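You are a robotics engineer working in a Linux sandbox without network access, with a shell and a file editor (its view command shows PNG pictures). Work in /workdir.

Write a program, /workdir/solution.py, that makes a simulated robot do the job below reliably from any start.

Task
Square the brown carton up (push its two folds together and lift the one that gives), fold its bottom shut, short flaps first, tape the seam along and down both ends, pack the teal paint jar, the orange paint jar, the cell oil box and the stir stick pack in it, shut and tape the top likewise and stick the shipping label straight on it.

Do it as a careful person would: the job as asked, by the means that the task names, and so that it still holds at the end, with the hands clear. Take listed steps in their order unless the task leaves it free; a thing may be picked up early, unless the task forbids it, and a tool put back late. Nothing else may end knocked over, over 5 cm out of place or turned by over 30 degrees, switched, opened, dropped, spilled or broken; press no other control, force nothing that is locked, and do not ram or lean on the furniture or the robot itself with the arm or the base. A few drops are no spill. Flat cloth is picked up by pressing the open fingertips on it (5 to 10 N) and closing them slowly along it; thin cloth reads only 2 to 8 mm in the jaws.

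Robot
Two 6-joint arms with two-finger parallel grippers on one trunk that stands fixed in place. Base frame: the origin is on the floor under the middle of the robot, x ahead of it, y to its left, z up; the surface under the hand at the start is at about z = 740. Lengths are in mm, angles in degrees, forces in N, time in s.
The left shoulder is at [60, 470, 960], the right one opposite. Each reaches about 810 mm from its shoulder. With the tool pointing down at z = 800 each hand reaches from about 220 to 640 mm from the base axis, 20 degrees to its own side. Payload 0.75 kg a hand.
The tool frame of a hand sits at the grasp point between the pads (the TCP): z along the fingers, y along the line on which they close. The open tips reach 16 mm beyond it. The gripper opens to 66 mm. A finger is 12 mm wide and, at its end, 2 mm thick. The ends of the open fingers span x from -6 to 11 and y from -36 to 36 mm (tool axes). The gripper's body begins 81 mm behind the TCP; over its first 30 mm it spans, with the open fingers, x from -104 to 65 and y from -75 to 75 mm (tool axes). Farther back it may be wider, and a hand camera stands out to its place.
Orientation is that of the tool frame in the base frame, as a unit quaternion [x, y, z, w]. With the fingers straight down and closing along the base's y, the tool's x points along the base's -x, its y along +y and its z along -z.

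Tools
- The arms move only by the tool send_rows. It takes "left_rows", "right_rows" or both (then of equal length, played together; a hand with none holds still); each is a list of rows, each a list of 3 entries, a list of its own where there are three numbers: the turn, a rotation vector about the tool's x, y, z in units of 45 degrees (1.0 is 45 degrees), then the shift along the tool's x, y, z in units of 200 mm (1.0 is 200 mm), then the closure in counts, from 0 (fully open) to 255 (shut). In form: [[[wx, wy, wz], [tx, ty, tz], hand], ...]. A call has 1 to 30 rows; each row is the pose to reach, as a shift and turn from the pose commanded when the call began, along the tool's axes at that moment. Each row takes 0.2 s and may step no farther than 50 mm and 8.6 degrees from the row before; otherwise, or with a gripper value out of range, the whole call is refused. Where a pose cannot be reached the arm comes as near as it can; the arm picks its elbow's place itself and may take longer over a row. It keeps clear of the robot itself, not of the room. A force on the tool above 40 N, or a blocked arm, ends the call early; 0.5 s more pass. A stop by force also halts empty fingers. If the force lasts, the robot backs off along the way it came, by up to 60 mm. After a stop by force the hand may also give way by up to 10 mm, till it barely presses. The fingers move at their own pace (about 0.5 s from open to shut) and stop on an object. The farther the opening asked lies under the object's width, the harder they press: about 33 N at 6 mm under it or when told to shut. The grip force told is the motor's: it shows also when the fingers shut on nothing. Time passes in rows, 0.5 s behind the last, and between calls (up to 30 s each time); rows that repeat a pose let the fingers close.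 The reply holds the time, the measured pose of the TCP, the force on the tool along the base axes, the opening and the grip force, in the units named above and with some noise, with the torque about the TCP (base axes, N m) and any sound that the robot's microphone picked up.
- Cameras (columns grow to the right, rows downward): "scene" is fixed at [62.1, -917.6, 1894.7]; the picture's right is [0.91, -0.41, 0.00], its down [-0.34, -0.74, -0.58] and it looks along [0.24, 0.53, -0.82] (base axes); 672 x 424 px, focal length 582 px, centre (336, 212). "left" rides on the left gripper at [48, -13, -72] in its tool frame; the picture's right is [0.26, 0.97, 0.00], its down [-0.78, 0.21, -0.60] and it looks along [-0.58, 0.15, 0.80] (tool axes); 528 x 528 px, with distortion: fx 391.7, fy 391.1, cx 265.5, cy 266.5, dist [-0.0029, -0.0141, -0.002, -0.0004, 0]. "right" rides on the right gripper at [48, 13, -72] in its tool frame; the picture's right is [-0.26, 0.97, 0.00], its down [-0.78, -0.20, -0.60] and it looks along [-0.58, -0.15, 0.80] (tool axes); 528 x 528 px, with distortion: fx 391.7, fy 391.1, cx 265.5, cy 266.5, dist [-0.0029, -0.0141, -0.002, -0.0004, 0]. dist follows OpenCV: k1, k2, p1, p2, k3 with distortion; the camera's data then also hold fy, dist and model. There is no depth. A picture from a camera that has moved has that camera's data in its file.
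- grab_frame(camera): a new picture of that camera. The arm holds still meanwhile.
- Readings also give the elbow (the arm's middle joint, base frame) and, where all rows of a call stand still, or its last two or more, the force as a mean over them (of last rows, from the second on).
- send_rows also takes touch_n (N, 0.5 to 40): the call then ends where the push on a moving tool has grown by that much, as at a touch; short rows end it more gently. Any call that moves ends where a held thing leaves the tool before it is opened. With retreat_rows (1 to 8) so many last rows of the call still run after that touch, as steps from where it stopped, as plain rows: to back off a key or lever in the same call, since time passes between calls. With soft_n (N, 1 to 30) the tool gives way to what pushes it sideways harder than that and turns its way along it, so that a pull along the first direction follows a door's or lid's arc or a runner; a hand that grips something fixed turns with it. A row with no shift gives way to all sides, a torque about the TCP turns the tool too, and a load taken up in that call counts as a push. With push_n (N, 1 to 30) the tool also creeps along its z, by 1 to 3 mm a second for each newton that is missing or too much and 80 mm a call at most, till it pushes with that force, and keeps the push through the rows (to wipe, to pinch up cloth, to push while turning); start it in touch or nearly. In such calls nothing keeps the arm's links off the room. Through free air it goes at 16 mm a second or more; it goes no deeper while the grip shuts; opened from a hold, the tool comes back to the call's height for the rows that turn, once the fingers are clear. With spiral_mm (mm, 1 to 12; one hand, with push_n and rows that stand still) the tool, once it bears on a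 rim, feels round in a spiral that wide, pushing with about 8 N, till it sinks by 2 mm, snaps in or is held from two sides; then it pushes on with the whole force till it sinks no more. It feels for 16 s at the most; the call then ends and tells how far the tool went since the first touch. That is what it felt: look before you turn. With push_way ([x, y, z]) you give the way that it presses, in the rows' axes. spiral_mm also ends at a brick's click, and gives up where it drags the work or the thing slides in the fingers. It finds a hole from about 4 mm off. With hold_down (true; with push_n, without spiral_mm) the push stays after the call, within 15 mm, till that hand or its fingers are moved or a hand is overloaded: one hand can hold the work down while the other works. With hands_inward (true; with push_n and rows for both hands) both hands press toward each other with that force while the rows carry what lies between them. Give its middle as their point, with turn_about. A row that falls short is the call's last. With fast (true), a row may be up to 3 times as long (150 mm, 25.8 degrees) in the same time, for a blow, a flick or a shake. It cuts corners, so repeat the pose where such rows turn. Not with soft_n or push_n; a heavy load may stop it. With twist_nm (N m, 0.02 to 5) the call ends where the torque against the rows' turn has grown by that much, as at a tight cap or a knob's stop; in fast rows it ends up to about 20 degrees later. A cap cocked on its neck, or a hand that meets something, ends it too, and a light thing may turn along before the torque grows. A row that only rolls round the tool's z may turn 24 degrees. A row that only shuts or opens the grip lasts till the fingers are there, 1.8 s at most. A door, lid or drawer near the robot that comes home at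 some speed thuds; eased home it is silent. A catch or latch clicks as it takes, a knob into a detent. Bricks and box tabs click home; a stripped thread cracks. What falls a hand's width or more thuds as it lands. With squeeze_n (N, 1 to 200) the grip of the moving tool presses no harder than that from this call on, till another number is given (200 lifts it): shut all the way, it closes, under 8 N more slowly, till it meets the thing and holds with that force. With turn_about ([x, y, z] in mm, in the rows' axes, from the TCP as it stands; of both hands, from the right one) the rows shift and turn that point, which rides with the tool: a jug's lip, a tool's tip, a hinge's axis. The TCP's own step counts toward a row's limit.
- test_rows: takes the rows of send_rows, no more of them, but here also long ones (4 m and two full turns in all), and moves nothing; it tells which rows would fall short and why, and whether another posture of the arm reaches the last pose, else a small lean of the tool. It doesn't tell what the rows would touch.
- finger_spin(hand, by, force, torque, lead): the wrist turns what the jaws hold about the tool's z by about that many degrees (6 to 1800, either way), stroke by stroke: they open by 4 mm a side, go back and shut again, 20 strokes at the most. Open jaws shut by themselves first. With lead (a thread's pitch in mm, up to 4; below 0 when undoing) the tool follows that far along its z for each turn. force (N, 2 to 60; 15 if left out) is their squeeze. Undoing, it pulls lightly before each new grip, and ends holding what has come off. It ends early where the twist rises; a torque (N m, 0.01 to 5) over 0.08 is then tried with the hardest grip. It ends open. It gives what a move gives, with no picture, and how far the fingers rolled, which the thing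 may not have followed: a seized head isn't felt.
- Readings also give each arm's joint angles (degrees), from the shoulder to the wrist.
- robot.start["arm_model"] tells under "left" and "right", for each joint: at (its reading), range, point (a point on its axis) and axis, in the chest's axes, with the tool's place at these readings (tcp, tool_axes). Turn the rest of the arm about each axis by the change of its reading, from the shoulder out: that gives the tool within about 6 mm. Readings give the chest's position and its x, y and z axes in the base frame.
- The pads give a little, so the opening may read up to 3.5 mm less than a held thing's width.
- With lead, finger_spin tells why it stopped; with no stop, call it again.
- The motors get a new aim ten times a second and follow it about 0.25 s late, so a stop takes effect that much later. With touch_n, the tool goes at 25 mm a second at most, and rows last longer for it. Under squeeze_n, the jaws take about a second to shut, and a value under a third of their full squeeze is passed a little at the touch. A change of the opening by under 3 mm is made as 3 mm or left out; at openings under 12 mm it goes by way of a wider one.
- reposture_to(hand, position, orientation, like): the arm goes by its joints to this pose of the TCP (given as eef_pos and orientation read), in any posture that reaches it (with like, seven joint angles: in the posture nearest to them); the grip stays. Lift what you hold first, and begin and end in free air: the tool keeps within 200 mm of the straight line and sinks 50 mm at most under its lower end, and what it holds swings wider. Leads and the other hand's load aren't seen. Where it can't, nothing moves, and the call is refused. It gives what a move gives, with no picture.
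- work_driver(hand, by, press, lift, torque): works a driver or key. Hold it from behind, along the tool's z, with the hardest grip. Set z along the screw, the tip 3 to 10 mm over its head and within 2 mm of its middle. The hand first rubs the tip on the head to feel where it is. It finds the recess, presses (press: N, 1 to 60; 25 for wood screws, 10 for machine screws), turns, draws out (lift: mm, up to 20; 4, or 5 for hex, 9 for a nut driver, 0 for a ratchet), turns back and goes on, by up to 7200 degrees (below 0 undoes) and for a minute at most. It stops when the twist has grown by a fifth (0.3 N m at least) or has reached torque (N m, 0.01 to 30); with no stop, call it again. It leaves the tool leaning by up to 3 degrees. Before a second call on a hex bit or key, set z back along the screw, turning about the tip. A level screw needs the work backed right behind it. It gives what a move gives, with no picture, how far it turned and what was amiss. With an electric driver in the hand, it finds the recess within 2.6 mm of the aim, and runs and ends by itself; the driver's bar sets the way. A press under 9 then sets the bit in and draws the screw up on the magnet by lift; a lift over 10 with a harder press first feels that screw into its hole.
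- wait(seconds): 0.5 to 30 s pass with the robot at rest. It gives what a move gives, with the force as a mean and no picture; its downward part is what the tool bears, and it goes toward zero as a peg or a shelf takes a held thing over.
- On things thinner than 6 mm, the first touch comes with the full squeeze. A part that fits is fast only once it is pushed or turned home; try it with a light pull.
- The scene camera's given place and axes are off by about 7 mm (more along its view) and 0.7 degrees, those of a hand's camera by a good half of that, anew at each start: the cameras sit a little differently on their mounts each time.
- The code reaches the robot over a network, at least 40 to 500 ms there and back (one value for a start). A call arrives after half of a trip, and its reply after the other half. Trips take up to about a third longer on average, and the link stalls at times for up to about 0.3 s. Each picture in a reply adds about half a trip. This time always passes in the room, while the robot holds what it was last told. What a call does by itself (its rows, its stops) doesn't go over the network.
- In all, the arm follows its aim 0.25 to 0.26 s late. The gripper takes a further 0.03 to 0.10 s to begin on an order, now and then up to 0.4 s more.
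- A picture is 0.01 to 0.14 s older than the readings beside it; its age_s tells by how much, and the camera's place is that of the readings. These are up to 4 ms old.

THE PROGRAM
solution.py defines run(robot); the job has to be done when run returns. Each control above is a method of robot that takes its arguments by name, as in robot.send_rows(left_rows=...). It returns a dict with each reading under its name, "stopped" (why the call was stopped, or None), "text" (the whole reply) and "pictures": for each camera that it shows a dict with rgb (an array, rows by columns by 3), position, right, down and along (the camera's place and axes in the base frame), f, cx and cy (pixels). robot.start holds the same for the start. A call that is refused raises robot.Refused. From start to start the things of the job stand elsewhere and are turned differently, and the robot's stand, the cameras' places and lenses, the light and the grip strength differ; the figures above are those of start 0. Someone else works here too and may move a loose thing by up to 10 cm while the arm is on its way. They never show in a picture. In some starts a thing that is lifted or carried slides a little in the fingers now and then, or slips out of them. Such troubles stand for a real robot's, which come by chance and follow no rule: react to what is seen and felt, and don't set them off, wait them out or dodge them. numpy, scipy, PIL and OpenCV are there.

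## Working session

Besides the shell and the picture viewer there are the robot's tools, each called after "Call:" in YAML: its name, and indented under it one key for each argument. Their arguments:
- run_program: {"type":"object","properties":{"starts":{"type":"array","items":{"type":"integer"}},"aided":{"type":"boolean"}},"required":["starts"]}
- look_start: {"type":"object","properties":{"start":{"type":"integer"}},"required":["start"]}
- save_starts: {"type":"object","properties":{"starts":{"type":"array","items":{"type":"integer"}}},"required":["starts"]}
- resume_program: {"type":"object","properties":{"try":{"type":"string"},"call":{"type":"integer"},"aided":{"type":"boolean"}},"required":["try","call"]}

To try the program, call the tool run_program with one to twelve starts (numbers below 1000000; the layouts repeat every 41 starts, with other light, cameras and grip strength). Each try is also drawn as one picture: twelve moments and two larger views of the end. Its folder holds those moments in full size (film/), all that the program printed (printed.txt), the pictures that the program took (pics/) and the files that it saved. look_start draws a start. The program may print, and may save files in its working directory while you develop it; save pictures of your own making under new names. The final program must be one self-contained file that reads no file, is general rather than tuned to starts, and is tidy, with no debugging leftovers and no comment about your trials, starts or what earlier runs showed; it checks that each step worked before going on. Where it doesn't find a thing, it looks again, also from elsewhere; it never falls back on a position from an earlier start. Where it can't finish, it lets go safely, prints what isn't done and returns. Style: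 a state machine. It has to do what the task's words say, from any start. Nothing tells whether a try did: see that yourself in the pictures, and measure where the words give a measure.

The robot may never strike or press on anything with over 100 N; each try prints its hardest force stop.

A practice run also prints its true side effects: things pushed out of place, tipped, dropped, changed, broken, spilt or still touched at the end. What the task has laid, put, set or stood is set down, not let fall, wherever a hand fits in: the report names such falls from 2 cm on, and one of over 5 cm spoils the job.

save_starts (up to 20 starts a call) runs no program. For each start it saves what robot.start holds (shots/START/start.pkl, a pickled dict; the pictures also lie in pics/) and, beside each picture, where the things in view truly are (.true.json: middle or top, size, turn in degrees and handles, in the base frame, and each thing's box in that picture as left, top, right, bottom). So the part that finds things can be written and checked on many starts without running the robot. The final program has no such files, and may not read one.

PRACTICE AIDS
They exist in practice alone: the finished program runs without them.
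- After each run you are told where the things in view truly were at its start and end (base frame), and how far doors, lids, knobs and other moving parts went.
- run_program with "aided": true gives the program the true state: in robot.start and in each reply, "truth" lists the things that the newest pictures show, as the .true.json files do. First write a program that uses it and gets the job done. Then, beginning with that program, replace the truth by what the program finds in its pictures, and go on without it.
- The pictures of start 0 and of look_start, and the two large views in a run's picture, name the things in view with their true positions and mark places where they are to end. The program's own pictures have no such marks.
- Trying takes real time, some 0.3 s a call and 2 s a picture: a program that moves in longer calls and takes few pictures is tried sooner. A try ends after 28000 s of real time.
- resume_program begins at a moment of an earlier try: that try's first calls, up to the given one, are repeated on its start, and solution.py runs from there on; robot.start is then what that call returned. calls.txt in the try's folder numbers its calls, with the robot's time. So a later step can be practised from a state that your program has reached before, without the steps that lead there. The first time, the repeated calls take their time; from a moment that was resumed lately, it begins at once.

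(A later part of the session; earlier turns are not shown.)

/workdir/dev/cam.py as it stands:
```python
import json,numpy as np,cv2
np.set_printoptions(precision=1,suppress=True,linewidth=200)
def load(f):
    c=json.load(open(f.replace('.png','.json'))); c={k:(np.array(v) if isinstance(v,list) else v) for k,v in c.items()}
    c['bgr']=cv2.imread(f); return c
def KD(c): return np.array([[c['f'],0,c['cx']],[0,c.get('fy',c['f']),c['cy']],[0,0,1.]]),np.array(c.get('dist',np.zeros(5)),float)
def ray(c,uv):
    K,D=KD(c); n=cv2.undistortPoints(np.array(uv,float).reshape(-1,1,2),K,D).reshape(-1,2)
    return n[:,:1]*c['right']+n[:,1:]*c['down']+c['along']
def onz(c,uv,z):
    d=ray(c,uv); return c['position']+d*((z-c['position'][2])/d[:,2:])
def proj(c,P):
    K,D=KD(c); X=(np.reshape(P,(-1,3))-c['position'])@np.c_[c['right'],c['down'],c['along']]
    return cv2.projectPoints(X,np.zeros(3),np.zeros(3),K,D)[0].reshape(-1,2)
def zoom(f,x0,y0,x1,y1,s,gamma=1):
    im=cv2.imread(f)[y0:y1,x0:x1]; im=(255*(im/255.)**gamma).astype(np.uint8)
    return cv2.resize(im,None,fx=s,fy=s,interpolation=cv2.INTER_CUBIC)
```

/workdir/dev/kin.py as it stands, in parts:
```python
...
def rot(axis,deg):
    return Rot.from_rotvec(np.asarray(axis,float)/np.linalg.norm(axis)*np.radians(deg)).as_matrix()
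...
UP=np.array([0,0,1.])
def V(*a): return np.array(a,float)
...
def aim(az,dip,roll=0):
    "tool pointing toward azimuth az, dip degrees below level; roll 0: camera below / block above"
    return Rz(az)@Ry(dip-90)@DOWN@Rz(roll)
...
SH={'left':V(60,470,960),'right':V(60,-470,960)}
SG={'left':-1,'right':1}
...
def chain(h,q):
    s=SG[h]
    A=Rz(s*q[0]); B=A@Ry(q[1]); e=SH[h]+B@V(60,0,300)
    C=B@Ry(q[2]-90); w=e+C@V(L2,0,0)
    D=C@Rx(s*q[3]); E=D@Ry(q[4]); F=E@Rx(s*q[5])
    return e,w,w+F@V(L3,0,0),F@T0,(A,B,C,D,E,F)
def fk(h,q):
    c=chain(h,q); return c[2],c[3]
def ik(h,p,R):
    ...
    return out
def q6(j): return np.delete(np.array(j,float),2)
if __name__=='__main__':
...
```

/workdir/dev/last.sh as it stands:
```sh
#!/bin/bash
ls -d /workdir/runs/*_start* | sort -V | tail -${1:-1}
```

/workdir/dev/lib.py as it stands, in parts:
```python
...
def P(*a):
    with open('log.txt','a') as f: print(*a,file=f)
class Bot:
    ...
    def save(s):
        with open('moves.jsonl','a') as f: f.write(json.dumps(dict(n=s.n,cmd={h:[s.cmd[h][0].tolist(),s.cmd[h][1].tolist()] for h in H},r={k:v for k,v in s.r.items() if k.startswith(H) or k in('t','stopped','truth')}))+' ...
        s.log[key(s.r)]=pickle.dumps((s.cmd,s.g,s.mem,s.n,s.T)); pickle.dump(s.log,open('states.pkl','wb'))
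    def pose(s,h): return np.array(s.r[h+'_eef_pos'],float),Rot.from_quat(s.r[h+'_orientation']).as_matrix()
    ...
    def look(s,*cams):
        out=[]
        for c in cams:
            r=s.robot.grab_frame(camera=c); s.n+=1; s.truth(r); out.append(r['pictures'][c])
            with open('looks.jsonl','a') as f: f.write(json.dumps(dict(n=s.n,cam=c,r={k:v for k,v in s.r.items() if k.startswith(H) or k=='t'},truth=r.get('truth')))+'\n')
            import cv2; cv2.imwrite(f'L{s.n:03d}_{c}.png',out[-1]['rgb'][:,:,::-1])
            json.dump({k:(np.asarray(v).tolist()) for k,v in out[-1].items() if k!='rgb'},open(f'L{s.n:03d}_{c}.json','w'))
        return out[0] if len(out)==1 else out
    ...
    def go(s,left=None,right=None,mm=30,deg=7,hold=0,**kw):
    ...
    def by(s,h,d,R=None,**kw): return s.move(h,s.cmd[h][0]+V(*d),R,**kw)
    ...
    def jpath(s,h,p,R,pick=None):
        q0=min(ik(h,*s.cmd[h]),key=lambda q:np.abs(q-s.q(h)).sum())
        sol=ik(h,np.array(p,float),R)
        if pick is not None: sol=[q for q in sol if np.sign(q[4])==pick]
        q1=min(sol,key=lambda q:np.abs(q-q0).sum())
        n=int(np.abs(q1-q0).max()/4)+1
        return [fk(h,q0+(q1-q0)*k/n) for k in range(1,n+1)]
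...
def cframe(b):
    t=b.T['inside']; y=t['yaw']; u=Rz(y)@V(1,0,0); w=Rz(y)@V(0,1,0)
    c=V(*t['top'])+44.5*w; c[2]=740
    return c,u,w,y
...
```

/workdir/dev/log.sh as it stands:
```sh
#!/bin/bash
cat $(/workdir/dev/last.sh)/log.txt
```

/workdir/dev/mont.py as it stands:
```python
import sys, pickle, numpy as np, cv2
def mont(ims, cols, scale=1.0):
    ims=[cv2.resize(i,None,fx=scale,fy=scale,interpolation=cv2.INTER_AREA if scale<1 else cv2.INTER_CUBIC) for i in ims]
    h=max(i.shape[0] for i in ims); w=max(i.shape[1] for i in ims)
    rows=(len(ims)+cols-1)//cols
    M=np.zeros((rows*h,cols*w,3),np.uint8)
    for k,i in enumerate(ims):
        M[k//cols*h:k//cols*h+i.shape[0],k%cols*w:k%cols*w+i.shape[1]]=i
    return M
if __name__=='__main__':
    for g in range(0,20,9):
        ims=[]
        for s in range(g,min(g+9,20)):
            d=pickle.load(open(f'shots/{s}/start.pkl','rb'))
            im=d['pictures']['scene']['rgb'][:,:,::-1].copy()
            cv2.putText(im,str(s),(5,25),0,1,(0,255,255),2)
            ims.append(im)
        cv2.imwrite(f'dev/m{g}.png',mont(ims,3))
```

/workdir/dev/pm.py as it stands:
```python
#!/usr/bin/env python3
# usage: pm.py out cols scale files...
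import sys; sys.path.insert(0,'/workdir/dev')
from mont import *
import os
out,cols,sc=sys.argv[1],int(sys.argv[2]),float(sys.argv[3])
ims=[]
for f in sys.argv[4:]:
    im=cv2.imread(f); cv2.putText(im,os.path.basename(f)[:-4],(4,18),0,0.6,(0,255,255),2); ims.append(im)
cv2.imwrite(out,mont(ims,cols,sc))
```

View /workdir/dev/a.png

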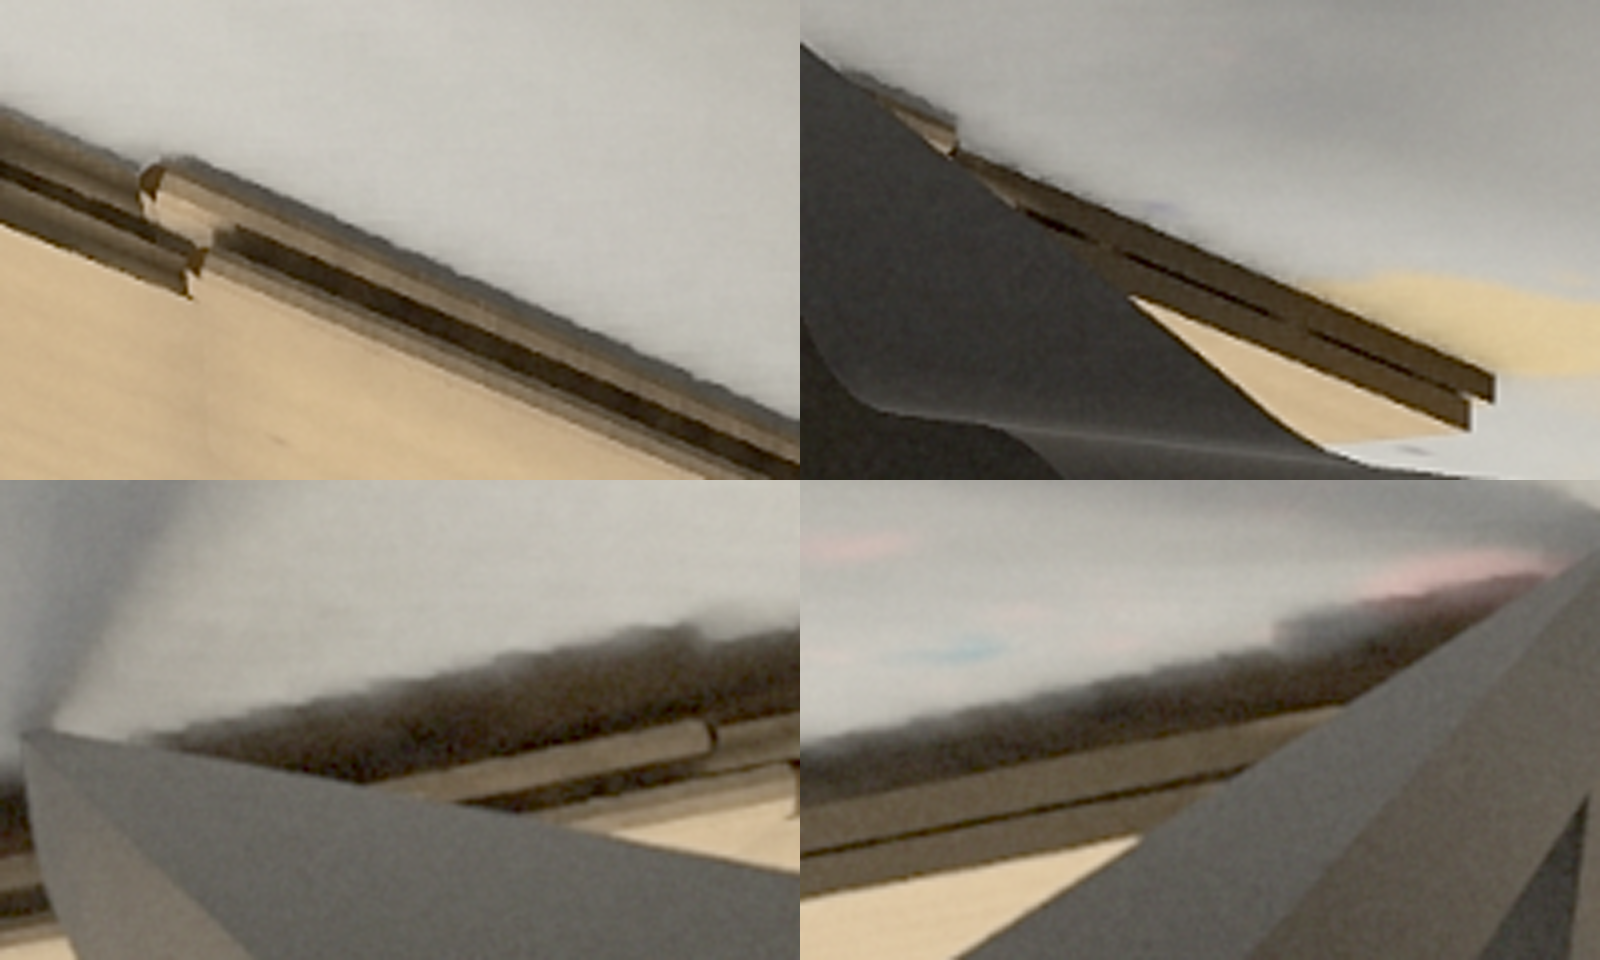

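```bash
cd /workdir; cat >> dev/kin.py <<'E'
E
python3 - <<'E'
s=open('dev/kin.py').read()
s=s.replace("def q6(j)","""def jac(h,q):
    e,w,p,R,(A,B,C,D,E,F)=chain(h,q); s=SG[h]
    ax=[s*UP,A[:,1],A[:,1],s*C[:,0],D[:,1],s*E[:,0]]; pt=[SH[h],SH[h],e,w,w,w]
    return np.array([np.r_[np.cross(a,(p-o)/1000),a] for a,o in zip(ax,pt)]).T
def q6(j)""")
open('dev/kin.py','w').write(s)
E
cat > dev/fitk.py <<'E'
import sys,json,glob; sys.path.insert(0,'/workdir/dev')
from lib import *
import cv2
np.set_printoptions(precision=2)
D={h:[] for h in H}
for f in sorted(glob.glob('/workdir/runs/*/moves.jsonl')):
    if '011_' in f: continue
    for l in open(f):
        d=json.loads(l); r=d['r']
        if r['stopped']: break
        for h in H:
            q=q6(r[h+'_joint angles']); p=np.array(r[h+'_eef_pos']); R=Rot.from_quat(r[h+'_orientation']).as_matrix()
            sol=ik(h,np.array(d['cmd'][h][0]),np.array(d['cmd'][h][1]))
            if not sol: continue
            qc=min(sol,key=lambda x:np.abs(x-q).sum())
            tau=-jac(h,q).T@np.r_[r[h+'_ft_force'],r[h+'_ft_torque']]
            D[h].append(np.r_[qc-q,tau])
for h in H:
    A=np.array(D[h])
    for j in range(6):
        k,c=np.polyfit(A[:,j],A[:,6+j],1); print(h,j,'k Nm/rad %.1f off %.2f deg res %.2f Nm'%(k*57.3,-c/k,np.std(A[:,6+j]-k*A[:,j]-c)),np.percentile(A[:,j],[0,10,50,90,100]))
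E
python3 dev/fitk.py
```

```text
left 0 k Nm/rad 79.4 off 0.25 deg res 0.39 Nm [-0.05 -0.05  0.35  2.18  4.31]
left 1 k Nm/rad 238.2 off 0.09 deg res 0.93 Nm [0.31 0.51 0.53 1.1  1.23]
left 2 k Nm/rad 202.7 off 0.13 deg res 0.84 Nm [-0.62 -0.42 -0.07  0.17  0.66]
left 3 k Nm/rad -9.1 off 2.31 deg res 0.22 Nm [0.42 0.73 1.   1.47 2.27]
left 4 k Nm/rad 47.0 off 0.64 deg res 0.60 Nm [-1.13 -0.55 -0.07  0.08  0.08]
left 5 k Nm/rad -0.9 off 1.33 deg res 0.05 Nm [-2.05 -1.35 -0.99  0.22  0.74]
right 0 k Nm/rad 72.3 off -0.16 deg res 0.60 Nm [-0.48 -0.18  0.58  3.48  7.1 ]
right 1 k Nm/rad 90.7 off -0.42 deg res 1.21 Nm [-1.26 -0.91 -0.48  0.26  0.79]
right 2 k Nm/rad 203.1 off 0.16 deg res 0.87 Nm [-0.73 -0.55  0.13  0.73  0.91]
right 3 k Nm/rad 61.0 off -1.09 deg res 0.52 Nm [-1.58 -1.3  -0.69 -0.01  1.53]
right 4 k Nm/rad 75.1 off -0.51 deg res 1.12 Nm [-1.66 -0.89 -0.42  0.32  0.48]
right 5 k Nm/rad 3.1 off 0.97 deg res 0.06 Nm [-0.94 -0.04  0.94  1.18  2.72]
```

```bash
cd /workdir; cat > solution.py <<'E'
import sys; sys.path.insert(0,'/workdir/dev')
from lib import *
def run(robot):
    b=Bot(robot)
    c,u,w,y=cframe(b)
    RL=rot(w,-18)@aim(y+90,60); RR=rot(w,14)@aim(y+90,85)
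    P(RL[:,2],RR[:,2])
    pl=c-115*u; pr=c+270*u
    TL=lambda z: pl+UP*z-RL@V(11,0,16)
    TR=lambda z: pr+UP*z-RR@V(2,0,16)
    b.go(left=(TL(120),RL,255),right=(TR(120),RR,255))
    b.go(left=(TL(25),RL),right=(TR(25),RR))
    b.go(left=(TL(-7),RL),right=(TR(-4),RR),mm=8)
    b.by('right',(0,0,10))
    b.by('right',-20*u)
    p0={h:b.pose(h)[0] for h in H}
    def corr(h):
        d=p0[h]-b.pose(h)[0]; return w*(d@w)
    for i in range(10):
        b.go(left=(b.cmd['left'][0]+4*u+corr('left'),None),right=(b.cmd['right'][0]-5*u+corr('right')+UP*(2 if i>2 else 0),None))
        if i==2: b.look('scene','left','right')
    b.look('scene','left','right')
E
```

```text
(no output)
```

Call:
run_program:
  starts: [7]
  aided: true

```text
start 7: the program ran to its end; ended at 19 s after 21 calls; force stops 1, the hardest at 40 N; side effects: kit box back is still touched; kit box left is still touched; picture: runs/014_start7/film.png
truly, at the start (base frame, mm): brown carton middle [393.0, -88.0, 742.0], turned -87.0 degrees; teal paint jar middle [440.0, 258.0, 769.0], turned -91.0 degrees; brown carton inside top [349.0, -90.0, 818.0], turned -87.0 degrees; orange paint jar middle [438.0, 158.0, 769.0], turned -91.0 degrees; cell oil box middle [341.0, 275.0, 766.0], turned -91.0 degrees; stir stick pack middle [339.0, 172.0, 761.0], turned -91.0 degrees; shipping label middle [576.0, 122.0, 815.0], turned -91.0 degrees; order board middle [384.0, 209.0, 744.0], turned -91.0 degrees; brown carton left bottom flap middle [307.0, -62.0, 748.0], turned to 0.0 degrees (shut 90.0, open 0.0); brown carton front bottom flap middle [305.0, -92.0, 742.0], turned to 0.0 degrees (shut 90.0, open 0.0); brown carton left wall middle [392.0, -58.0, 748.0], turned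 to 2.0 degrees (shut 90.0, open 0.0); brown carton back bottom flap middle [312.0, -242.0, 751.0], turned to 0.0 degrees (shut 90.0, open 0.0); brown carton back wall middle [401.0, -238.0, 751.0], turned to 178.0 degrees (shut 90.0, open 0.0); brown carton left top flap middle [477.0, -53.0, 748.0], turned to 0.0 degrees (shut 90.0, open 0.0); brown carton front top flap middle [482.0, -83.0, 742.0], turned to 0.0 degrees (shut 90.0, open 0.0); brown carton right bottom flap middle [318.0, -272.0, 744.0], turned to -0.0 degrees (shut 90.0, open 0.0)
truly, at the end (base frame, mm): brown carton middle [397.0, -70.0, 742.0], turned -88.0 degrees; teal paint jar middle [440.0, 258.0, 769.0], turned -91.0 degrees; brown carton inside top [353.0, -71.0, 819.0], turned -88.0 degrees; orange paint jar middle [438.0, 158.0, 769.0], turned -91.0 degrees; stir stick pack middle [339.0, 172.0, 761.0], turned -91.0 degrees; shipping label middle [576.0, 122.0, 815.0], turned -91.0 degrees; brown carton right wall middle [402.0, -250.0, 744.0], turned to 2.0 degrees (shut 90.0, open 0.0); brown carton left wall middle [397.0, -40.0, 749.0], turned to 2.0 degrees (shut 90.0, open 0.0); brown carton back wall middle [401.0, -220.0, 751.0], turned to 178.0 degrees (shut 90.0, open 0.0); brown carton left top flap middle [481.0, -38.0, 748.0], turned to 0.0 degrees (shut 90.0, open 0.0); brown carton right bottom flap middle [317.0, -252.0, 744.0], turned to -0.0 degrees (shut 90.0, open 0.0); brown carton right top flap middle [487.0, -248.0, 744.0], turned to -0.0 degrees (shut 90.0, open 0.0); brown carton left bottom flap middle [312.0, -42.0, 748.0], turned to 0.0 degrees (shut 90.0, open 0.0); brown carton front top flap middle [486.0, -68.0, 742.0], turned to 0.2 degrees (shut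 90.0, open 0.0); brown carton back bottom flap middle [313.0, -222.0, 751.0], turned to 0.0 degrees (shut 90.0, open 0.0); brown carton back top flap middle [490.0, -217.0, 751.0], turned to 0.0 degrees (shut 90.0, open 0.0)
truly, parts that move: brown carton left bottom flap turns from 90 (shut) to 0 (open) degrees: 0 at the start, 0 to 0 on the way, 0 at the end; brown carton front bottom flap turns from 90 (shut) to 0 (open) degrees: 0 at the start, 0 to 0.2 on the way, 0.2 at the end; brown carton left wall turns from 90 (shut) to 0 (open) degrees: 2 at the start, 2 to 2 on the way, 2 at the end; brown carton back bottom flap turns from 90 (shut) to 0 (open) degrees: 0 at the start, 0 to 0 on the way, 0 at the end; brown carton back wall turns from 90 (shut) to 0 (open) degrees: 178 at the start, 178 to 178 on the way, 178 at the end; brown carton left top flap turns from 90 (shut) to 0 (open) degrees: 0 at the start, 0 to 0 on the way, 0 at the end; brown carton front top flap turns from 90 (shut) to 0 (open) degrees: 0 at the start, 0 to 0.2 on the way, 0.2 at the end; brown carton right bottom flap turns from 90 (shut) to 0 (open) degrees: -0 at the start, -0 to -0 on the way, -0 at the end
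```

```bash
cd /workdir; dev/log.sh | cut -c1-130; P=$(dev/last.sh); dev/pm.py dev/a.png 3 0.8 $P/L*.png
```

```text
[ 0.5 -0.2 -0.8] [ 0.1  0.2 -1. ]
#1 l p[388  36 880] e[-1  3  2] F[-4  9  2] g0 W2 B:0,0,-,0 T:0,0,-,0 in[349,-90,818,-87] 
#1 r p[ 408 -357  879] e[0 4 4] F[2 0 3] g0 W2 B:0,0,-,0 T:0,0,-,0 in[349,-90,818,-87] 
#2 l p[391  32 792] e[ 2 -2  8] F[ 0 -2  3] g0 W2 B:0,0,-,0 T:0,0,-,0 in[349,-90,818,-87] 
#2 r p[ 411 -356  786] e[3 5 5] F[1 1 4] g0 W2 B:0,0,-,0 T:0,0,-,0 in[349,-90,818,-87] 
#3 l p[391  34 760] e[2 0 8] F[-5  4  9] g0 W2 B:0,0,-,0 T:0,0,-,0 in[349,-90,818,-87] 
#3 r p[ 412 -357  757] e[4 4 5] F[-2 -1 11] g0 W2 B:0,0,-,0 T:0,0,-,0 in[349,-90,818,-87] 
#4 r p[ 408 -358  757] e[ 0  3 -5] F[ 6  1 -7] g0 W2 B:0,0,-,0 T:0,0,-,0 in[349,-90,818,-87] 
#5 r p[ 402 -341  757] e[-5  0 -4] F[-2 -1 -3] g0 W2 B:0,0,-,0 T:0,0,-,0 in[350,-82,818,-88] 
#6 l p[392  32 760] e[3 3 8] F[-9 14 14] g0 W2 B:0,0,-,0 T:0,0,-,0 in[350,-78,819,-88] 
#6 r p[ 402 -336  758] e[-5  0 -4] F[-2 -1 -2] g0 W2 B:0,0,-,0 T:0,0,-,0 in[350,-78,819,-88] 
#7 l p[393  30 760] e[5 5 8] F[-7 14 12] g0 W2 B:0,0,-,0 T:0,0,0,- in[350,-73,818,-88] 
#7 r p[ 402 -331  758] e[-5  0 -4] F[-3  0 -3] g0 W2 B:0,0,-,0 T:0,0,0,- in[350,-73,818,-88] 
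#8 l p[394  28 760] e[8 7 8] F[-10  17  16] g0 W2 B:0,0,-,0 T:0,0,0,- in[351,-71,819,-88] 
#8 r p[ 402 -330  758] e[-4 -3 -3] F[-3 -3 -2] g0 W2 B:0,0,-,0 T:0,0,0,- in[351,-71,819,-88] 
#12 l p[395  28 760] e[12 11  8] F[-12  22  18] g0 W2 B:0,0,0,0 T:0,0,-,0 in[351,-71,818,-88] 
#12 r p[ 402 -330  758] e[-3 -9 -5] F[-2 -6 -4] g0 W2 B:0,0,0,0 T:0,0,-,0 in[351,-71,818,-88] 
#13 l p[395  28 760] e[15 15  9] F[-13  23  20] g0 W2 B:0,0,0,0 T:0,0,-,0 in[351,-71,819,-88] 
#13 r p[ 403 -330  758] e[ -2 -14  -7] F[ 0 -7 -6] g0 W2 B:0,0,0,0 T:0,0,-,0 in[351,-71,819,-88] 
#14 l p[395  27 760] e[19 19  9] F[-13  26  22] g0 W2 B:0,0,0,0 T:0,0,-,0 in[351,-71,819,-88] 
#14 r p[ 403 -331  760] e[  0 -20  -7] F[ -2 -11  -7] g0 W2 B:0,0,0,0 T:0,0,-,0 in[351,-71,819,-88] 
#15 l p[396  25 762] e[0 0 0] F[ 1 -3  0] g0 W2 B:0,0,0,0 T:0,0,-,0 in[355,-76,819,-88] stopped in row 1 (left hand): the force on
#15 r p[ 405 -334  763] e[0 0 0] F[-2 -1  2] g0 W2 B:0,0,0,0 T:0,0,-,0 in[355,-76,819,-88] stopped in row 1 (left hand): the force
#16 l p[396  26 762] e[5 5 0] F[-2  6  4] g0 W2 B:0,0,0,0 T:0,0,-,0 in[355,-74,819,-88] 
#16 r p[ 404 -332  763] e[ 2 -4 -2] F[ 9  0 -2] g0 W2 B:0,0,0,0 T:0,0,-,0 in[355,-74,819,-88] 
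#17 l p[396  27 762] e[ 9 11  0] F[-1  8  4] g0 W2 B:0,0,0,0 T:0,0,-,0 in[354,-73,819,-89] 
#17 r p[ 402 -331  763] e[ 3 -7 -4] F[ 8 -3 -2] g0 W2 B:0,0,0,0 T:0,0,-,0 in[354,-73,819,-89] 
#18 l p[395  28 761] e[12 15 -1] F[-4 14  5] g0 W2 B:0,0,0,0 T:0,0,-,0 in[353,-71,819,-88] 
#18 r p[ 402 -330  763] e[  3 -11  -6] F[ 5 -5 -4] g0 W2 B:0,0,0,0 T:0,0,-,0 in[353,-71,819,-88] 
```

View /workdir/dev/a.png

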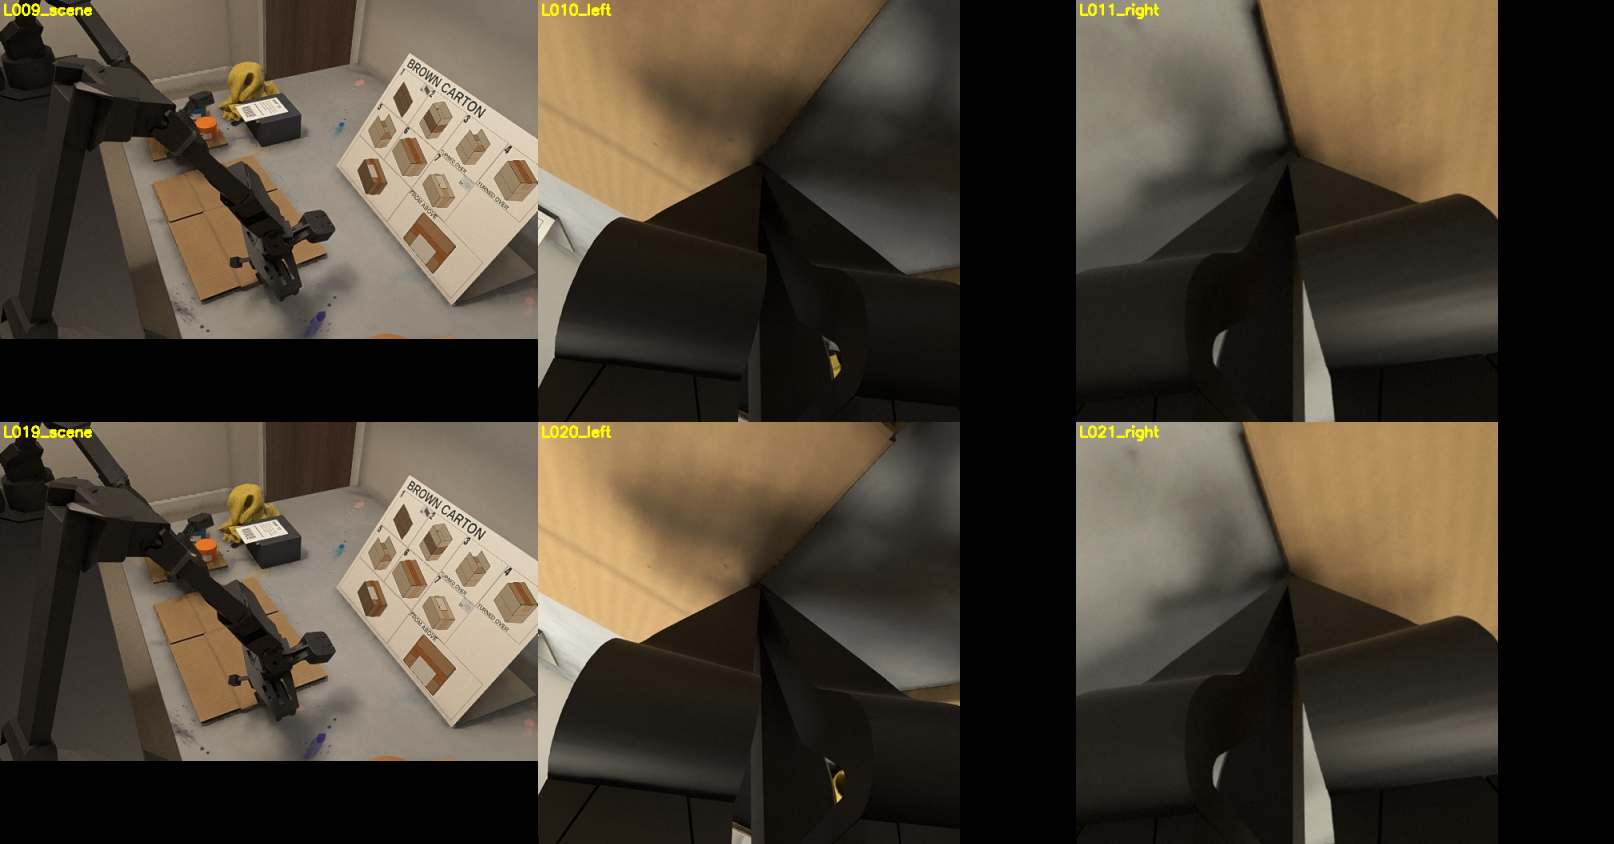

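```bash
cd /workdir; cat > solution.py <<'E'
import sys; sys.path.insert(0,'/workdir/dev')
from lib import *
def run(robot):
    b=Bot(robot); b.verbose=False
    out=[]
    for q0 in (V(10,0,100,10,60,10),V(20,35,50,-40,40,-30)):
        b.go(left=b.jpath('left',*fk('left',q0)),right=b.jpath('right',*fk('right',q0)))
        for d in (4,1,1,-1,-1,-1,-1,-1,-4,-1,1,1,1,1,3):
            q0=q0+d*V(1,.5,-.7,1.5,1.2,1.5)
            b.go(left=fk('left',q0),right=fk('right',q0),hold=2)
            for h in H:
                q=min(ik(h,*b.pose(h)),key=lambda x:np.abs(x-q0).sum())
                tau=-jac(h,q).T@np.r_[b.r[h+'_ft_force'],b.r[h+'_ft_torque']]
                out.append(np.r_[h=='right',d,q0,q0-q,q0-b.q(h),tau])
    np.save('id.npy',np.array(out))
E
cat > dev/id.py <<'E'
import sys; sys.path.insert(0,'/workdir/dev')
from lib import *
np.set_printoptions(precision=2)
for f in sys.argv[1:]:
  A=np.load(f+'/id.npy')
  for h in (0,1):
    for k in (0,1):
        B=A[A[:,0]==h][15*k:15*k+15]; e=B[:,14:20]; t=B[:,20:]
        up=[0,1,2,14]; dn=[8,9]
        print(h,k,'dead',(e[up].mean(0)-e[dn].mean(0))/2,'mid',(e[up].mean(0)+e[dn].mean(0))/2,'fric',(t[up].mean(0)-t[dn].mean(0))/2,'k',np.array([np.polyfit(e[:,j],t[:,j],1)[0]*57.3 for j in range(6)]).round())
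E
```

```text
(no output)
```

Call:
run_program:
  starts: [7,31]

```text
start 7: the program ran to its end; ended at 49 s after 32 calls; force stops 0; side effects: none; picture: runs/015_start7/film.png
truly, at the start (base frame, mm): brown carton middle [393.0, -88.0, 742.0], turned -87.0 degrees; teal paint jar middle [440.0, 258.0, 769.0], turned -91.0 degrees; brown carton inside top [349.0, -90.0, 818.0], turned -87.0 degrees; orange paint jar middle [438.0, 158.0, 769.0], turned -91.0 degrees; cell oil box middle [341.0, 275.0, 766.0], turned -91.0 degrees; stir stick pack middle [339.0, 172.0, 761.0], turned -91.0 degrees; shipping label middle [576.0, 122.0, 815.0], turned -91.0 degrees; order board middle [384.0, 209.0, 744.0], turned -91.0 degrees; brown carton left bottom flap middle [307.0, -62.0, 748.0], turned to 0.0 degrees (shut 90.0, open 0.0); brown carton front bottom flap middle [305.0, -92.0, 742.0], turned to 0.0 degrees (shut 90.0, open 0.0); brown carton left wall middle [392.0, -58.0, 748.0], turned to 2.0 degrees (shut 90.0, open 0.0); brown carton back bottom flap middle [312.0, -242.0, 751.0], turned to 0.0 degrees (shut 90.0, open 0.0); brown carton back wall middle [401.0, -238.0, 751.0], turned to 178.0 degrees (shut 90.0, open 0.0); brown carton left top flap middle [477.0, -53.0, 748.0], turned to 0.0 degrees (shut 90.0, open 0.0); brown carton front top flap middle [482.0, -83.0, 742.0], turned to 0.0 degrees (shut 90.0, open 0.0); brown carton right bottom flap middle [318.0, -272.0, 744.0], turned to -0.0 degrees (shut 90.0, open 0.0)
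truly, at the end (base frame, mm): brown carton middle [393.0, -88.0, 742.0], turned -87.0 degrees; teal paint jar middle [440.0, 258.0, 769.0], turned -91.0 degrees; brown carton inside top [349.0, -90.0, 818.0], turned -87.0 degrees; orange paint jar middle [438.0, 158.0, 769.0], turned -91.0 degrees; cell oil box middle [341.0, 275.0, 766.0], turned -91.0 degrees; stir stick pack middle [339.0, 172.0, 761.0], turned -91.0 degrees; shipping label middle [576.0, 122.0, 815.0], turned -91.0 degrees; carton leaflet middle [775.0, -293.0, 873.0], turned -91.0 degrees; rumpled yellow t-shirt middle [607.0, 283.0, 776.0], its own corners (two of the hem, then the upper outer ends) [[607.0, 363.0, 742.0], [618.0, 290.0, 742.0], [515.0, 236.0, 741.0], [690.0, 338.0, 741.0]], the middle of its top edge [594.0, 201.0, 745.0], 19% lying open; label feeder middle [602.0, 121.0, 777.0], turned -91.0 degrees; brown carton back top flap middle [490.0, -233.0, 751.0], turned to 0.0 degrees (shut 90.0, open 0.0); brown carton right top flap middle [487.0, -263.0, 744.0], turned to -0.0 degrees (shut 90.0, open 0.0)
truly, parts that move: brown carton left bottom flap turns from 90 (shut) to 0 (open) degrees: 0 at the start, 0 to 0 on the way, 0 at the end; brown carton front bottom flap turns from 90 (shut) to 0 (open) degrees: 0 at the start, 0 to 0 on the way, 0 at the end; brown carton left wall turns from 90 (shut) to 0 (open) degrees: 2 at the start, 2 to 2 on the way, 2 at the end; brown carton back bottom flap turns from 90 (shut) to 0 (open) degrees: 0 at the start, 0 to 0 on the way, 0 at the end; brown carton back wall turns from 90 (shut) to 0 (open) degrees: 178 at the start, 178 to 178 on the way, 178 at the end; brown carton left top flap turns from 90 (shut) to 0 (open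) degrees: 0 at the start, 0 to 0 on the way, 0 at the end; brown carton front top flap turns from 90 (shut) to 0 (open) degrees: 0 at the start, 0 to 0 on the way, 0 at the end; brown carton right bottom flap turns from 90 (shut) to 0 (open) degrees: -0 at the start, -0 to -0 on the way, -0 at the end

start 31: the program ran to its end; ended at 54 s after 32 calls; force stops 0; side effects: none; picture: runs/015_start31/film.png
truly, at the start (base frame, mm): brown carton middle [386.0, -336.0, 742.0], turned -96.0 degrees; teal paint jar middle [425.0, -50.0, 769.0], turned -108.0 degrees; brown carton inside top [341.0, -331.0, 818.0], turned -96.0 degrees; orange paint jar middle [394.0, -146.0, 769.0], turned -108.0 degrees; cell oil box middle [334.0, -6.0, 766.0], turned -108.0 degrees; stir stick pack middle [303.0, -104.0, 761.0], turned -108.0 degrees; shipping label middle [577.0, -29.0, 815.0], turned -92.0 degrees; brown carton front bottom flap middle [297.0, -327.0, 742.0], turned to 0.0 degrees (shut 90.0, open 0.0); brown carton left bottom flap middle [304.0, -297.0, 748.0], turned to 0.0 degrees (shut 90.0, open 0.0); brown carton back bottom flap middle [282.0, -476.0, 751.0], turned to 0.0 degrees (shut 90.0, open 0.0); brown carton left wall middle [389.0, -306.0, 748.0], turned to 2.0 degrees (shut 90.0, open 0.0); brown carton back wall middle [371.0, -485.0, 751.0], turned to 178.0 degrees (shut 90.0, open 0.0); brown carton left top flap middle [473.0, -314.0, 748.0], turned to 0.0 degrees (shut 90.0, open 0.0); brown carton front top flap middle [474.0, -344.0, 742.0], turned to 0.0 degrees (shut 90.0, open 0.0); brown carton back top flap middle [459.0, -494.0, 751.0], turned to 0.0 degrees (shut 90.0, open 0.0); order board middle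 [357.0, -82.0, 744.0], turned -108.0 degrees
truly, at the end (base frame, mm): brown carton middle [386.0, -336.0, 742.0], turned -96.0 degrees; teal paint jar middle [425.0, -50.0, 769.0], turned -108.0 degrees; brown carton inside top [341.0, -331.0, 818.0], turned -96.0 degrees; orange paint jar middle [394.0, -146.0, 769.0], turned -108.0 degrees; cell oil box middle [334.0, -6.0, 766.0], turned -108.0 degrees; stir stick pack middle [303.0, -104.0, 761.0], turned -108.0 degrees; shipping label middle [577.0, -29.0, 815.0], turned -92.0 degrees; carton leaflet middle [821.0, -377.0, 873.0], turned -82.0 degrees; rumpled yellow t-shirt middle [607.0, 133.0, 776.0], its own corners (two of the hem, then the upper outer ends) [[607.0, 213.0, 742.0], [618.0, 140.0, 742.0], [515.0, 86.0, 741.0], [690.0, 188.0, 741.0]], the middle of its top edge [594.0, 51.0, 745.0], 19% lying open; door lever middle [1072.0, 411.0, 1021.0], turned to -0.0 degrees (shut 0.0, open 40.0); label feeder middle [603.0, -30.0, 777.0], turned -92.0 degrees; brown carton left top flap middle [473.0, -314.0, 748.0], turned to 0.0 degrees (shut 90.0, open 0.0); brown carton front top flap middle [474.0, -344.0, 742.0], turned to 0.0 degrees (shut 90.0, open 0.0)
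truly, parts that move: brown carton front bottom flap turns from 90 (shut) to 0 (open) degrees: 0 at the start, 0 to 0 on the way, 0 at the end; brown carton left bottom flap turns from 90 (shut) to 0 (open) degrees: 0 at the start, 0 to 0 on the way, 0 at the end; brown carton back bottom flap turns from 90 (shut) to 0 (open) degrees: 0 at the start, 0 to 0 on the way, 0 at the end; brown carton left wall turns from 90 (shut) to 0 (open) degrees: 2 at the start, 2 to 2 on the way, 2 at the end; brown carton back wall turns from 90 (shut) to 0 (open) degrees: 178 at the start, 178 to 178 on the way, 178 at the end; brown carton left top flap turns from 90 (shut) to 0 (open) degrees: 0 at the start, 0 to 0 on the way, 0 at the end; brown carton front top flap turns from 90 (shut) to 0 (open) degrees: 0 at the start, 0 to 0 on the way, 0 at the end; brown carton back top flap turns from 90 (shut) to 0 (open) degrees: 0 at the start, 0 to 0 on the way, 0 at the end
```

```bash
cd /workdir; python3 dev/id.py $(dev/last.sh 2)
```

```text
0 0 dead [ 0.03  0.69 -0.51  0.32  0.2  -0.05] mid [ 0.23 -0.41  0.04 -0.57 -0.3   0.35] fric [-0.34 -0.48 -3.13  0.25 -1.77  0.05] k [ -38.  -37.  323.   49. -254.    4.]
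0 1 dead [-0.04  0.94 -0.36  0.26  0.   -0.01] mid [ 0.11 -0.86  0.09 -0.74 -0.3   0.39] fric [ 1.33  0.35 -2.43 -0.06 -2.26  0.07] k [-242.    5.  115.   -5. -136.   -3.]
1 0 dead [ 0.18  0.46 -0.64  0.33  0.45  0.19] mid [ 0.38 -0.19 -0.14 -1.02 -0.3   0.54] fric [-0.25 -0.49 -2.73  0.25 -1.47  0.04] k [ -48.  -44.  236.   46. -212.    9.]
1 1 dead [-0.08  0.82 -0.26  0.29  0.03  0.08] mid [ 0.22 -0.68 -0.11 -0.86 -0.18  0.22] fric [ 1.4   0.38 -2.03 -0.01 -1.92  0.06] k [-99.  34. 160.   6.  25.   2.]
0 0 dead [ 0.03  0.75 -0.56  0.28  0.2   0.09] mid [-0.22 -0.45 -0.01  0.58 -0.   -0.21] fric [-0.19 -0.31 -2.96  0.26 -1.71  0.05] k [-125.  -31.  300.   49. -298.   17.]
0 1 dead [-0.1   0.84 -0.44  0.25  0.14 -0.09] mid [-0.15 -1.01 -0.04  0.55 -0.16  0.21] fric [ 1.44  0.43 -1.99 -0.   -2.01  0.04] k [-249.    2.  163.  -10. -180.    4.]
1 0 dead [ 0.07  0.93 -0.74  0.25  0.4   0.14] mid [-0.03 -0.77  0.41 -0.05 -0.5  -0.06] fric [-0.29 -0.08 -2.45  0.2  -1.46  0.05] k [ -85.   -6.  230.   34. -226.    7.]
1 1 dead [-0.14  0.99 -0.36  0.49  0.   -0.15] mid [ 0.11 -1.46  0.89 -0.91 -0.7   1.  ] fric [ 1.75  0.43 -2.5  -0.01 -2.4   0.06] k [-222.   38.  216.    2.  -69.    2.]
```

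```bash
cd /workdir; cat > dev/fitk.py <<'E'
import sys,json,glob; sys.path.insert(0,'/workdir/dev')
from lib import *
np.set_printoptions(precision=2)
X=[[] for j in range(6)]
for f in sorted(glob.glob('/workdir/runs/*/moves.jsonl')):
    if f[14:17] not in ('009','010','012','013','014'): continue
    for h in H:
        rows=[]
        for l in open(f):
            d=json.loads(l); r=d['r']
            if r['stopped']: break
            q=q6(r[h+'_joint angles']); p=np.array(r[h+'_eef_pos'])
            if p[2]>900 or d['n']<5: continue
            qc=min(ik(h,np.array(d['cmd'][h][0]),np.array(d['cmd'][h][1])),key=lambda x:np.abs(x-q).sum())
            J=jac(h,q); F=np.array(r[h+'_ft_force'])
            rows.append(np.r_[qc-q,-J[:3].T@F,np.linalg.norm(F)])
        A=np.array(rows); A=A[A[:,-1]>9]
        if len(A)<3: continue
        A-=A.mean(0)
        print(f[14:17],h,len(A),'de',np.ptp(A[:,:6],axis=0),'dt',np.ptp(A[:,6:12],axis=0))
        for j in range(6): X[j]+=list(A[:,[j,6+j]])
for j in range(5):
    A=np.array(X[j]); print(j,57.3*(A[:,1]@A[:,1])/(A[:,0]@A[:,1]),np.corrcoef(A.T)[0,1])
E
python3 dev/fitk.py
```

```text
009 right 3 de [3.25 0.63 1.04 1.45 0.12 0.17] dt [3.26 0.82 3.39 1.48 0.4  0.  ]
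010 left 6 de [2.7 0.  0.  0.3 0.2 0.3] dt [4.   2.5  1.61 0.38 1.01 0.  ]
010 right 6 de [5.35 1.12 0.86 2.41 0.43 1.64] dt [6.42 1.97 3.33 2.98 1.73 0.  ]
012 left 3 de [0.9 0.  0.  0.  0.  0.2] dt [2.05 0.04 0.3  0.23 0.47 0.  ]
012 right 4 de [1.5  0.16 0.15 0.6  0.03 0.19] dt [1.42 0.99 1.48 0.56 0.29 0.  ]
013 left 8 de [3.97 0.24 0.51 0.73 0.45 1.4 ] dt [5.07 2.28 4.52 0.99 2.1  0.  ]
013 right 5 de [3.04 0.32 0.11 0.61 0.57 0.34] dt [3.91 1.36 0.92 0.62 0.97 0.  ]
014 left 7 de [2.2  0.47 0.78 0.45 0.88 0.38] dt [3.21 2.5  5.05 0.43 3.47 0.  ]
0 73.63049000558748 0.9800322530850287
1 589.1688356857203 0.3345953870049155
2 370.25275805507044 0.8267667872250059
3 69.58307970135355 0.9425356060370006
4 284.422366238612 0.6963056237256032
```

```bash
cd /workdir; cat >> dev/lib.py <<'E'
KJ=V(72,450,370,65,150,20)
def loaded(b,h,p,R,F):
    q=min(ik(h,p,R),key=lambda x:np.abs(x-b.q(h)).sum())
    return fk(h,q+np.degrees(jac(h,q)[:3].T@F/KJ))
E
cat > solution.py <<'E'
import sys; sys.path.insert(0,'/workdir/dev')
from lib import *
def run(robot):
    b=Bot(robot)
    c,u,w,y=cframe(b)
    RL=rot(w,-22)@aim(y+90,60); RR=rot(w,10)@aim(y+90,88)
    pl=c-112*u; pr=c+270*u
    TL=lambda z: pl+UP*z-RL@V(11,0,16)
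    TR=lambda z: pr+UP*z-RR@V(2,-33,16)
    b.go(left=(TL(120),RL,255),right=(TR(120),RR,0))
    b.go(left=(TL(25),RL),right=(TR(25),RR))
    b.go(left=(TL(-5),RL),right=(TR(-3),RR),mm=8)
    b.by('right',(0,0,9))
    b.by('right',-30*u)
    p0={h:b.pose(h)[0] for h in H}
    for f in (4,8,12,16,19,22,25):
        b.go(left=loaded(b,'left',p0['left'],RL,f*u),right=loaded(b,'right',p0['right']+UP*(5+f*.6),RR,-f*u),mm=6)
        if f==8: b.look('scene','left','right')
    b.look('scene','left','right')
E
```

```text
(no output)
```

Call:
run_program:
  starts: [7]
  aided: true

```text
start 7: the program ran to its end; ended at 17 s after 18 calls; force stops 0; side effects: kit box is still touched; kit box right is still touched; kit box left is still touched; picture: runs/016_start7/film.png
truly, at the start (base frame, mm): brown carton middle [393.0, -88.0, 742.0], turned -87.0 degrees; teal paint jar middle [440.0, 258.0, 769.0], turned -91.0 degrees; brown carton inside top [349.0, -90.0, 818.0], turned -87.0 degrees; orange paint jar middle [438.0, 158.0, 769.0], turned -91.0 degrees; cell oil box middle [341.0, 275.0, 766.0], turned -91.0 degrees; stir stick pack middle [339.0, 172.0, 761.0], turned -91.0 degrees; shipping label middle [576.0, 122.0, 815.0], turned -91.0 degrees; order board middle [384.0, 209.0, 744.0], turned -91.0 degrees; brown carton left bottom flap middle [307.0, -62.0, 748.0], turned to 0.0 degrees (shut 90.0, open 0.0); brown carton front bottom flap middle [305.0, -92.0, 742.0], turned to 0.0 degrees (shut 90.0, open 0.0); brown carton left wall middle [392.0, -58.0, 748.0], turned to 2.0 degrees (shut 90.0, open 0.0); brown carton back bottom flap middle [312.0, -242.0, 751.0], turned to 0.0 degrees (shut 90.0, open 0.0); brown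 carton back wall middle [401.0, -238.0, 751.0], turned to 178.0 degrees (shut 90.0, open 0.0); brown carton left top flap middle [477.0, -53.0, 748.0], turned to 0.0 degrees (shut 90.0, open 0.0); brown carton front top flap middle [482.0, -83.0, 742.0], turned to 0.0 degrees (shut 90.0, open 0.0); brown carton right bottom flap middle [318.0, -272.0, 744.0], turned to -0.0 degrees (shut 90.0, open 0.0)
truly, at the end (base frame, mm): teal paint jar middle [440.0, 258.0, 769.0], turned -91.0 degrees; brown carton inside top [347.0, -64.0, 822.0], turned -89.0 degrees; orange paint jar middle [438.0, 158.0, 769.0], turned -91.0 degrees; stir stick pack middle [339.0, 172.0, 761.0], turned -91.0 degrees; shipping label middle [576.0, 122.0, 815.0], turned -91.0 degrees; brown carton right wall middle [396.0, -246.0, 755.0], turned to 2.0 degrees (shut 90.0, open 0.0); brown carton back wall middle [395.0, -215.0, 760.0], turned to 178.0 degrees (shut 90.0, open 0.0); brown carton left wall middle [392.0, -36.0, 751.0], turned to 2.0 degrees (shut 90.0, open 0.0); brown carton right top flap middle [481.0, -244.0, 755.0], turned to -0.0 degrees (shut 90.0, open 0.0); brown carton right bottom flap middle [311.0, -248.0, 754.0], turned to -0.0 degrees (shut 90.0, open 0.0); brown carton left top flap middle [476.0, -34.0, 752.0], turned to 0.0 degrees (shut 90.0, open 0.0); brown carton back top flap middle [484.0, -214.0, 761.0], turned to 0.0 degrees (shut 90.0, open 0.0); brown carton back bottom flap middle [306.0, -217.0, 760.0], turned to 0.0 degrees (shut 90.0, open 0.0); brown carton left bottom flap middle [307.0, -38.0, 751.0], turned to 0.0 degrees (shut 90.0, open 0.0); brown carton front bottom flap middle [303.0, -68.0, 745.0], turned to 0.0 degrees (shut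 90.0, open 0.0); order board middle [384.0, 209.0, 744.0], turned -91.0 degrees
truly, parts that move: brown carton left bottom flap turns from 90 (shut) to 0 (open) degrees: 0 at the start, 0 to 0 on the way, 0 at the end; brown carton front bottom flap turns from 90 (shut) to 0 (open) degrees: 0 at the start, 0 to 0 on the way, 0 at the end; brown carton left wall turns from 90 (shut) to 0 (open) degrees: 2 at the start, 2 to 2 on the way, 2 at the end; brown carton back bottom flap turns from 90 (shut) to 0 (open) degrees: 0 at the start, 0 to 0 on the way, 0 at the end; brown carton back wall turns from 90 (shut) to 0 (open) degrees: 178 at the start, 178 to 178 on the way, 178 at the end; brown carton left top flap turns from 90 (shut) to 0 (open) degrees: 0 at the start, 0 to 0 on the way, 0 at the end; brown carton front top flap turns from 90 (shut) to 0 (open) degrees: 0 at the start, 0 to 0 on the way, 0 at the end; brown carton right bottom flap turns from 90 (shut) to 0 (open) degrees: -0 at the start, -0 to -0 on the way, -0 at the end
```

```bash
cd /workdir; dev/log.sh | cut -c1-130; P=$(dev/last.sh); dev/pm.py dev/a.png 3 0.8 $P/L*.png
```

```text
#1 l p[389  35 881] e[0 4 3] F[-3  7  2] g0 W2 B:0,0,-,0 T:0,0,-,0 in[349,-90,818,-87] 
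#1 r p[ 408 -324  886] e[0 4 5] F[2 0 3] g66 W2 B:0,0,-,0 T:0,0,-,0 in[349,-90,818,-87] 
#2 l p[392  31 792] e[ 4 -1  9] F[ 0 -2  3] g0 W2 B:0,0,-,0 T:0,0,-,0 in[349,-90,818,-87] 
#2 r p[ 410 -323  792] e[3 5 5] F[1 1 4] g66 W2 B:0,0,-,0 T:0,0,-,0 in[349,-90,818,-87] 
#3 l p[391  33 759] e[2 2 6] F[-4  5  7] g0 W2 B:0,0,-,0 T:0,0,-,0 in[349,-90,818,-87] 
#3 r p[ 411 -323  763] e[3 4 4] F[1 0 6] g66 W2 B:0,0,-,0 T:0,0,-,0 in[349,-90,818,-87] 
#4 r p[ 407 -324  763] e[-1  3 -4] F[ 7  3 -6] g66 W2 B:0,0,-,0 T:0,0,-,0 in[349,-90,818,-87] 
#5 r p[ 403 -298  767] e[-3 -1 -1] F[-4 -1  0] g66 W2 B:0,0,-,0 T:0,0,-,0 in[348,-74,818,-87] 
#6 l p[390  32 759] e[ 6  7 -2] F[1 1 0] g0 W2 B:0,0,-,0 T:0,0,-,0 in[348,-68,819,-88] 
#6 r p[ 402 -294  771] e[ 1 -3 -4] F[ 7  0 -6] g66 W2 B:0,0,-,0 T:0,0,-,0 in[348,-68,819,-88] 
#7 l p[391  31 760] e[14 14 -3] F[2 3 1] g0 W2 B:0,0,-,0 T:0,0,-,0 in[348,-68,820,-88] 
#7 r p[ 400 -294  772] e[  3 -11  -6] F[ 5 -4 -6] g66 W2 B:0,0,-,0 T:0,0,-,0 in[348,-68,820,-88] 
#11 l p[391  31 760] e[22 22 -5] F[0 8 2] g0 W2 B:0,0,0,0 T:0,0,-,0 in[348,-67,821,-88] 
#11 r p[ 399 -294  774] e[  5 -19  -7] F[ 7 -6 -7] g66 W2 B:0,0,0,0 T:0,0,-,0 in[348,-67,821,-88] 
#12 l p[391  31 760] e[29 29 -7] F[ 2 10  0] g0 W2 B:0,0,0,0 T:0,0,-,0 in[347,-66,821,-89] 
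#12 r p[ 398 -294  776] e[  7 -26  -9] F[  6 -12  -6] g66 W2 B:0,0,0,0 T:0,0,-,0 in[347,-66,821,-89] 
#13 l p[391  31 760] e[35 34 -9] F[ 2 11  0] g0 W2 B:0,0,0,0 T:0,0,-,0 in[347,-66,822,-89] 
#13 r p[ 396 -294  776] e[  8 -32 -10] F[  0 -16  -7] g66 W2 B:0,0,0,0 T:0,0,-,0 in[347,-66,822,-89] 
#14 l p[391  31 760] e[ 41  40 -11] F[ 3 17  2] g0 W2 B:0,0,0,0 T:0,0,-,0 in[347,-65,822,-89] 
#14 r p[ 396 -294  778] e[ 10 -37 -11] F[  5 -19  -6] g66 W2 B:0,0,0,0 T:0,0,-,0 in[347,-65,822,-89] 
#15 l p[391  31 760] e[ 47  46 -12] F[ 2 20  2] g0 W2 B:0,0,0,0 T:0,0,-,0 in[347,-64,822,-89] 
#15 r p[ 396 -293  781] e[ 14 -43 -10] F[  6 -20  -6] g66 W2 B:0,0,0,0 T:0,0,-,0 in[347,-64,822,-89] 
```

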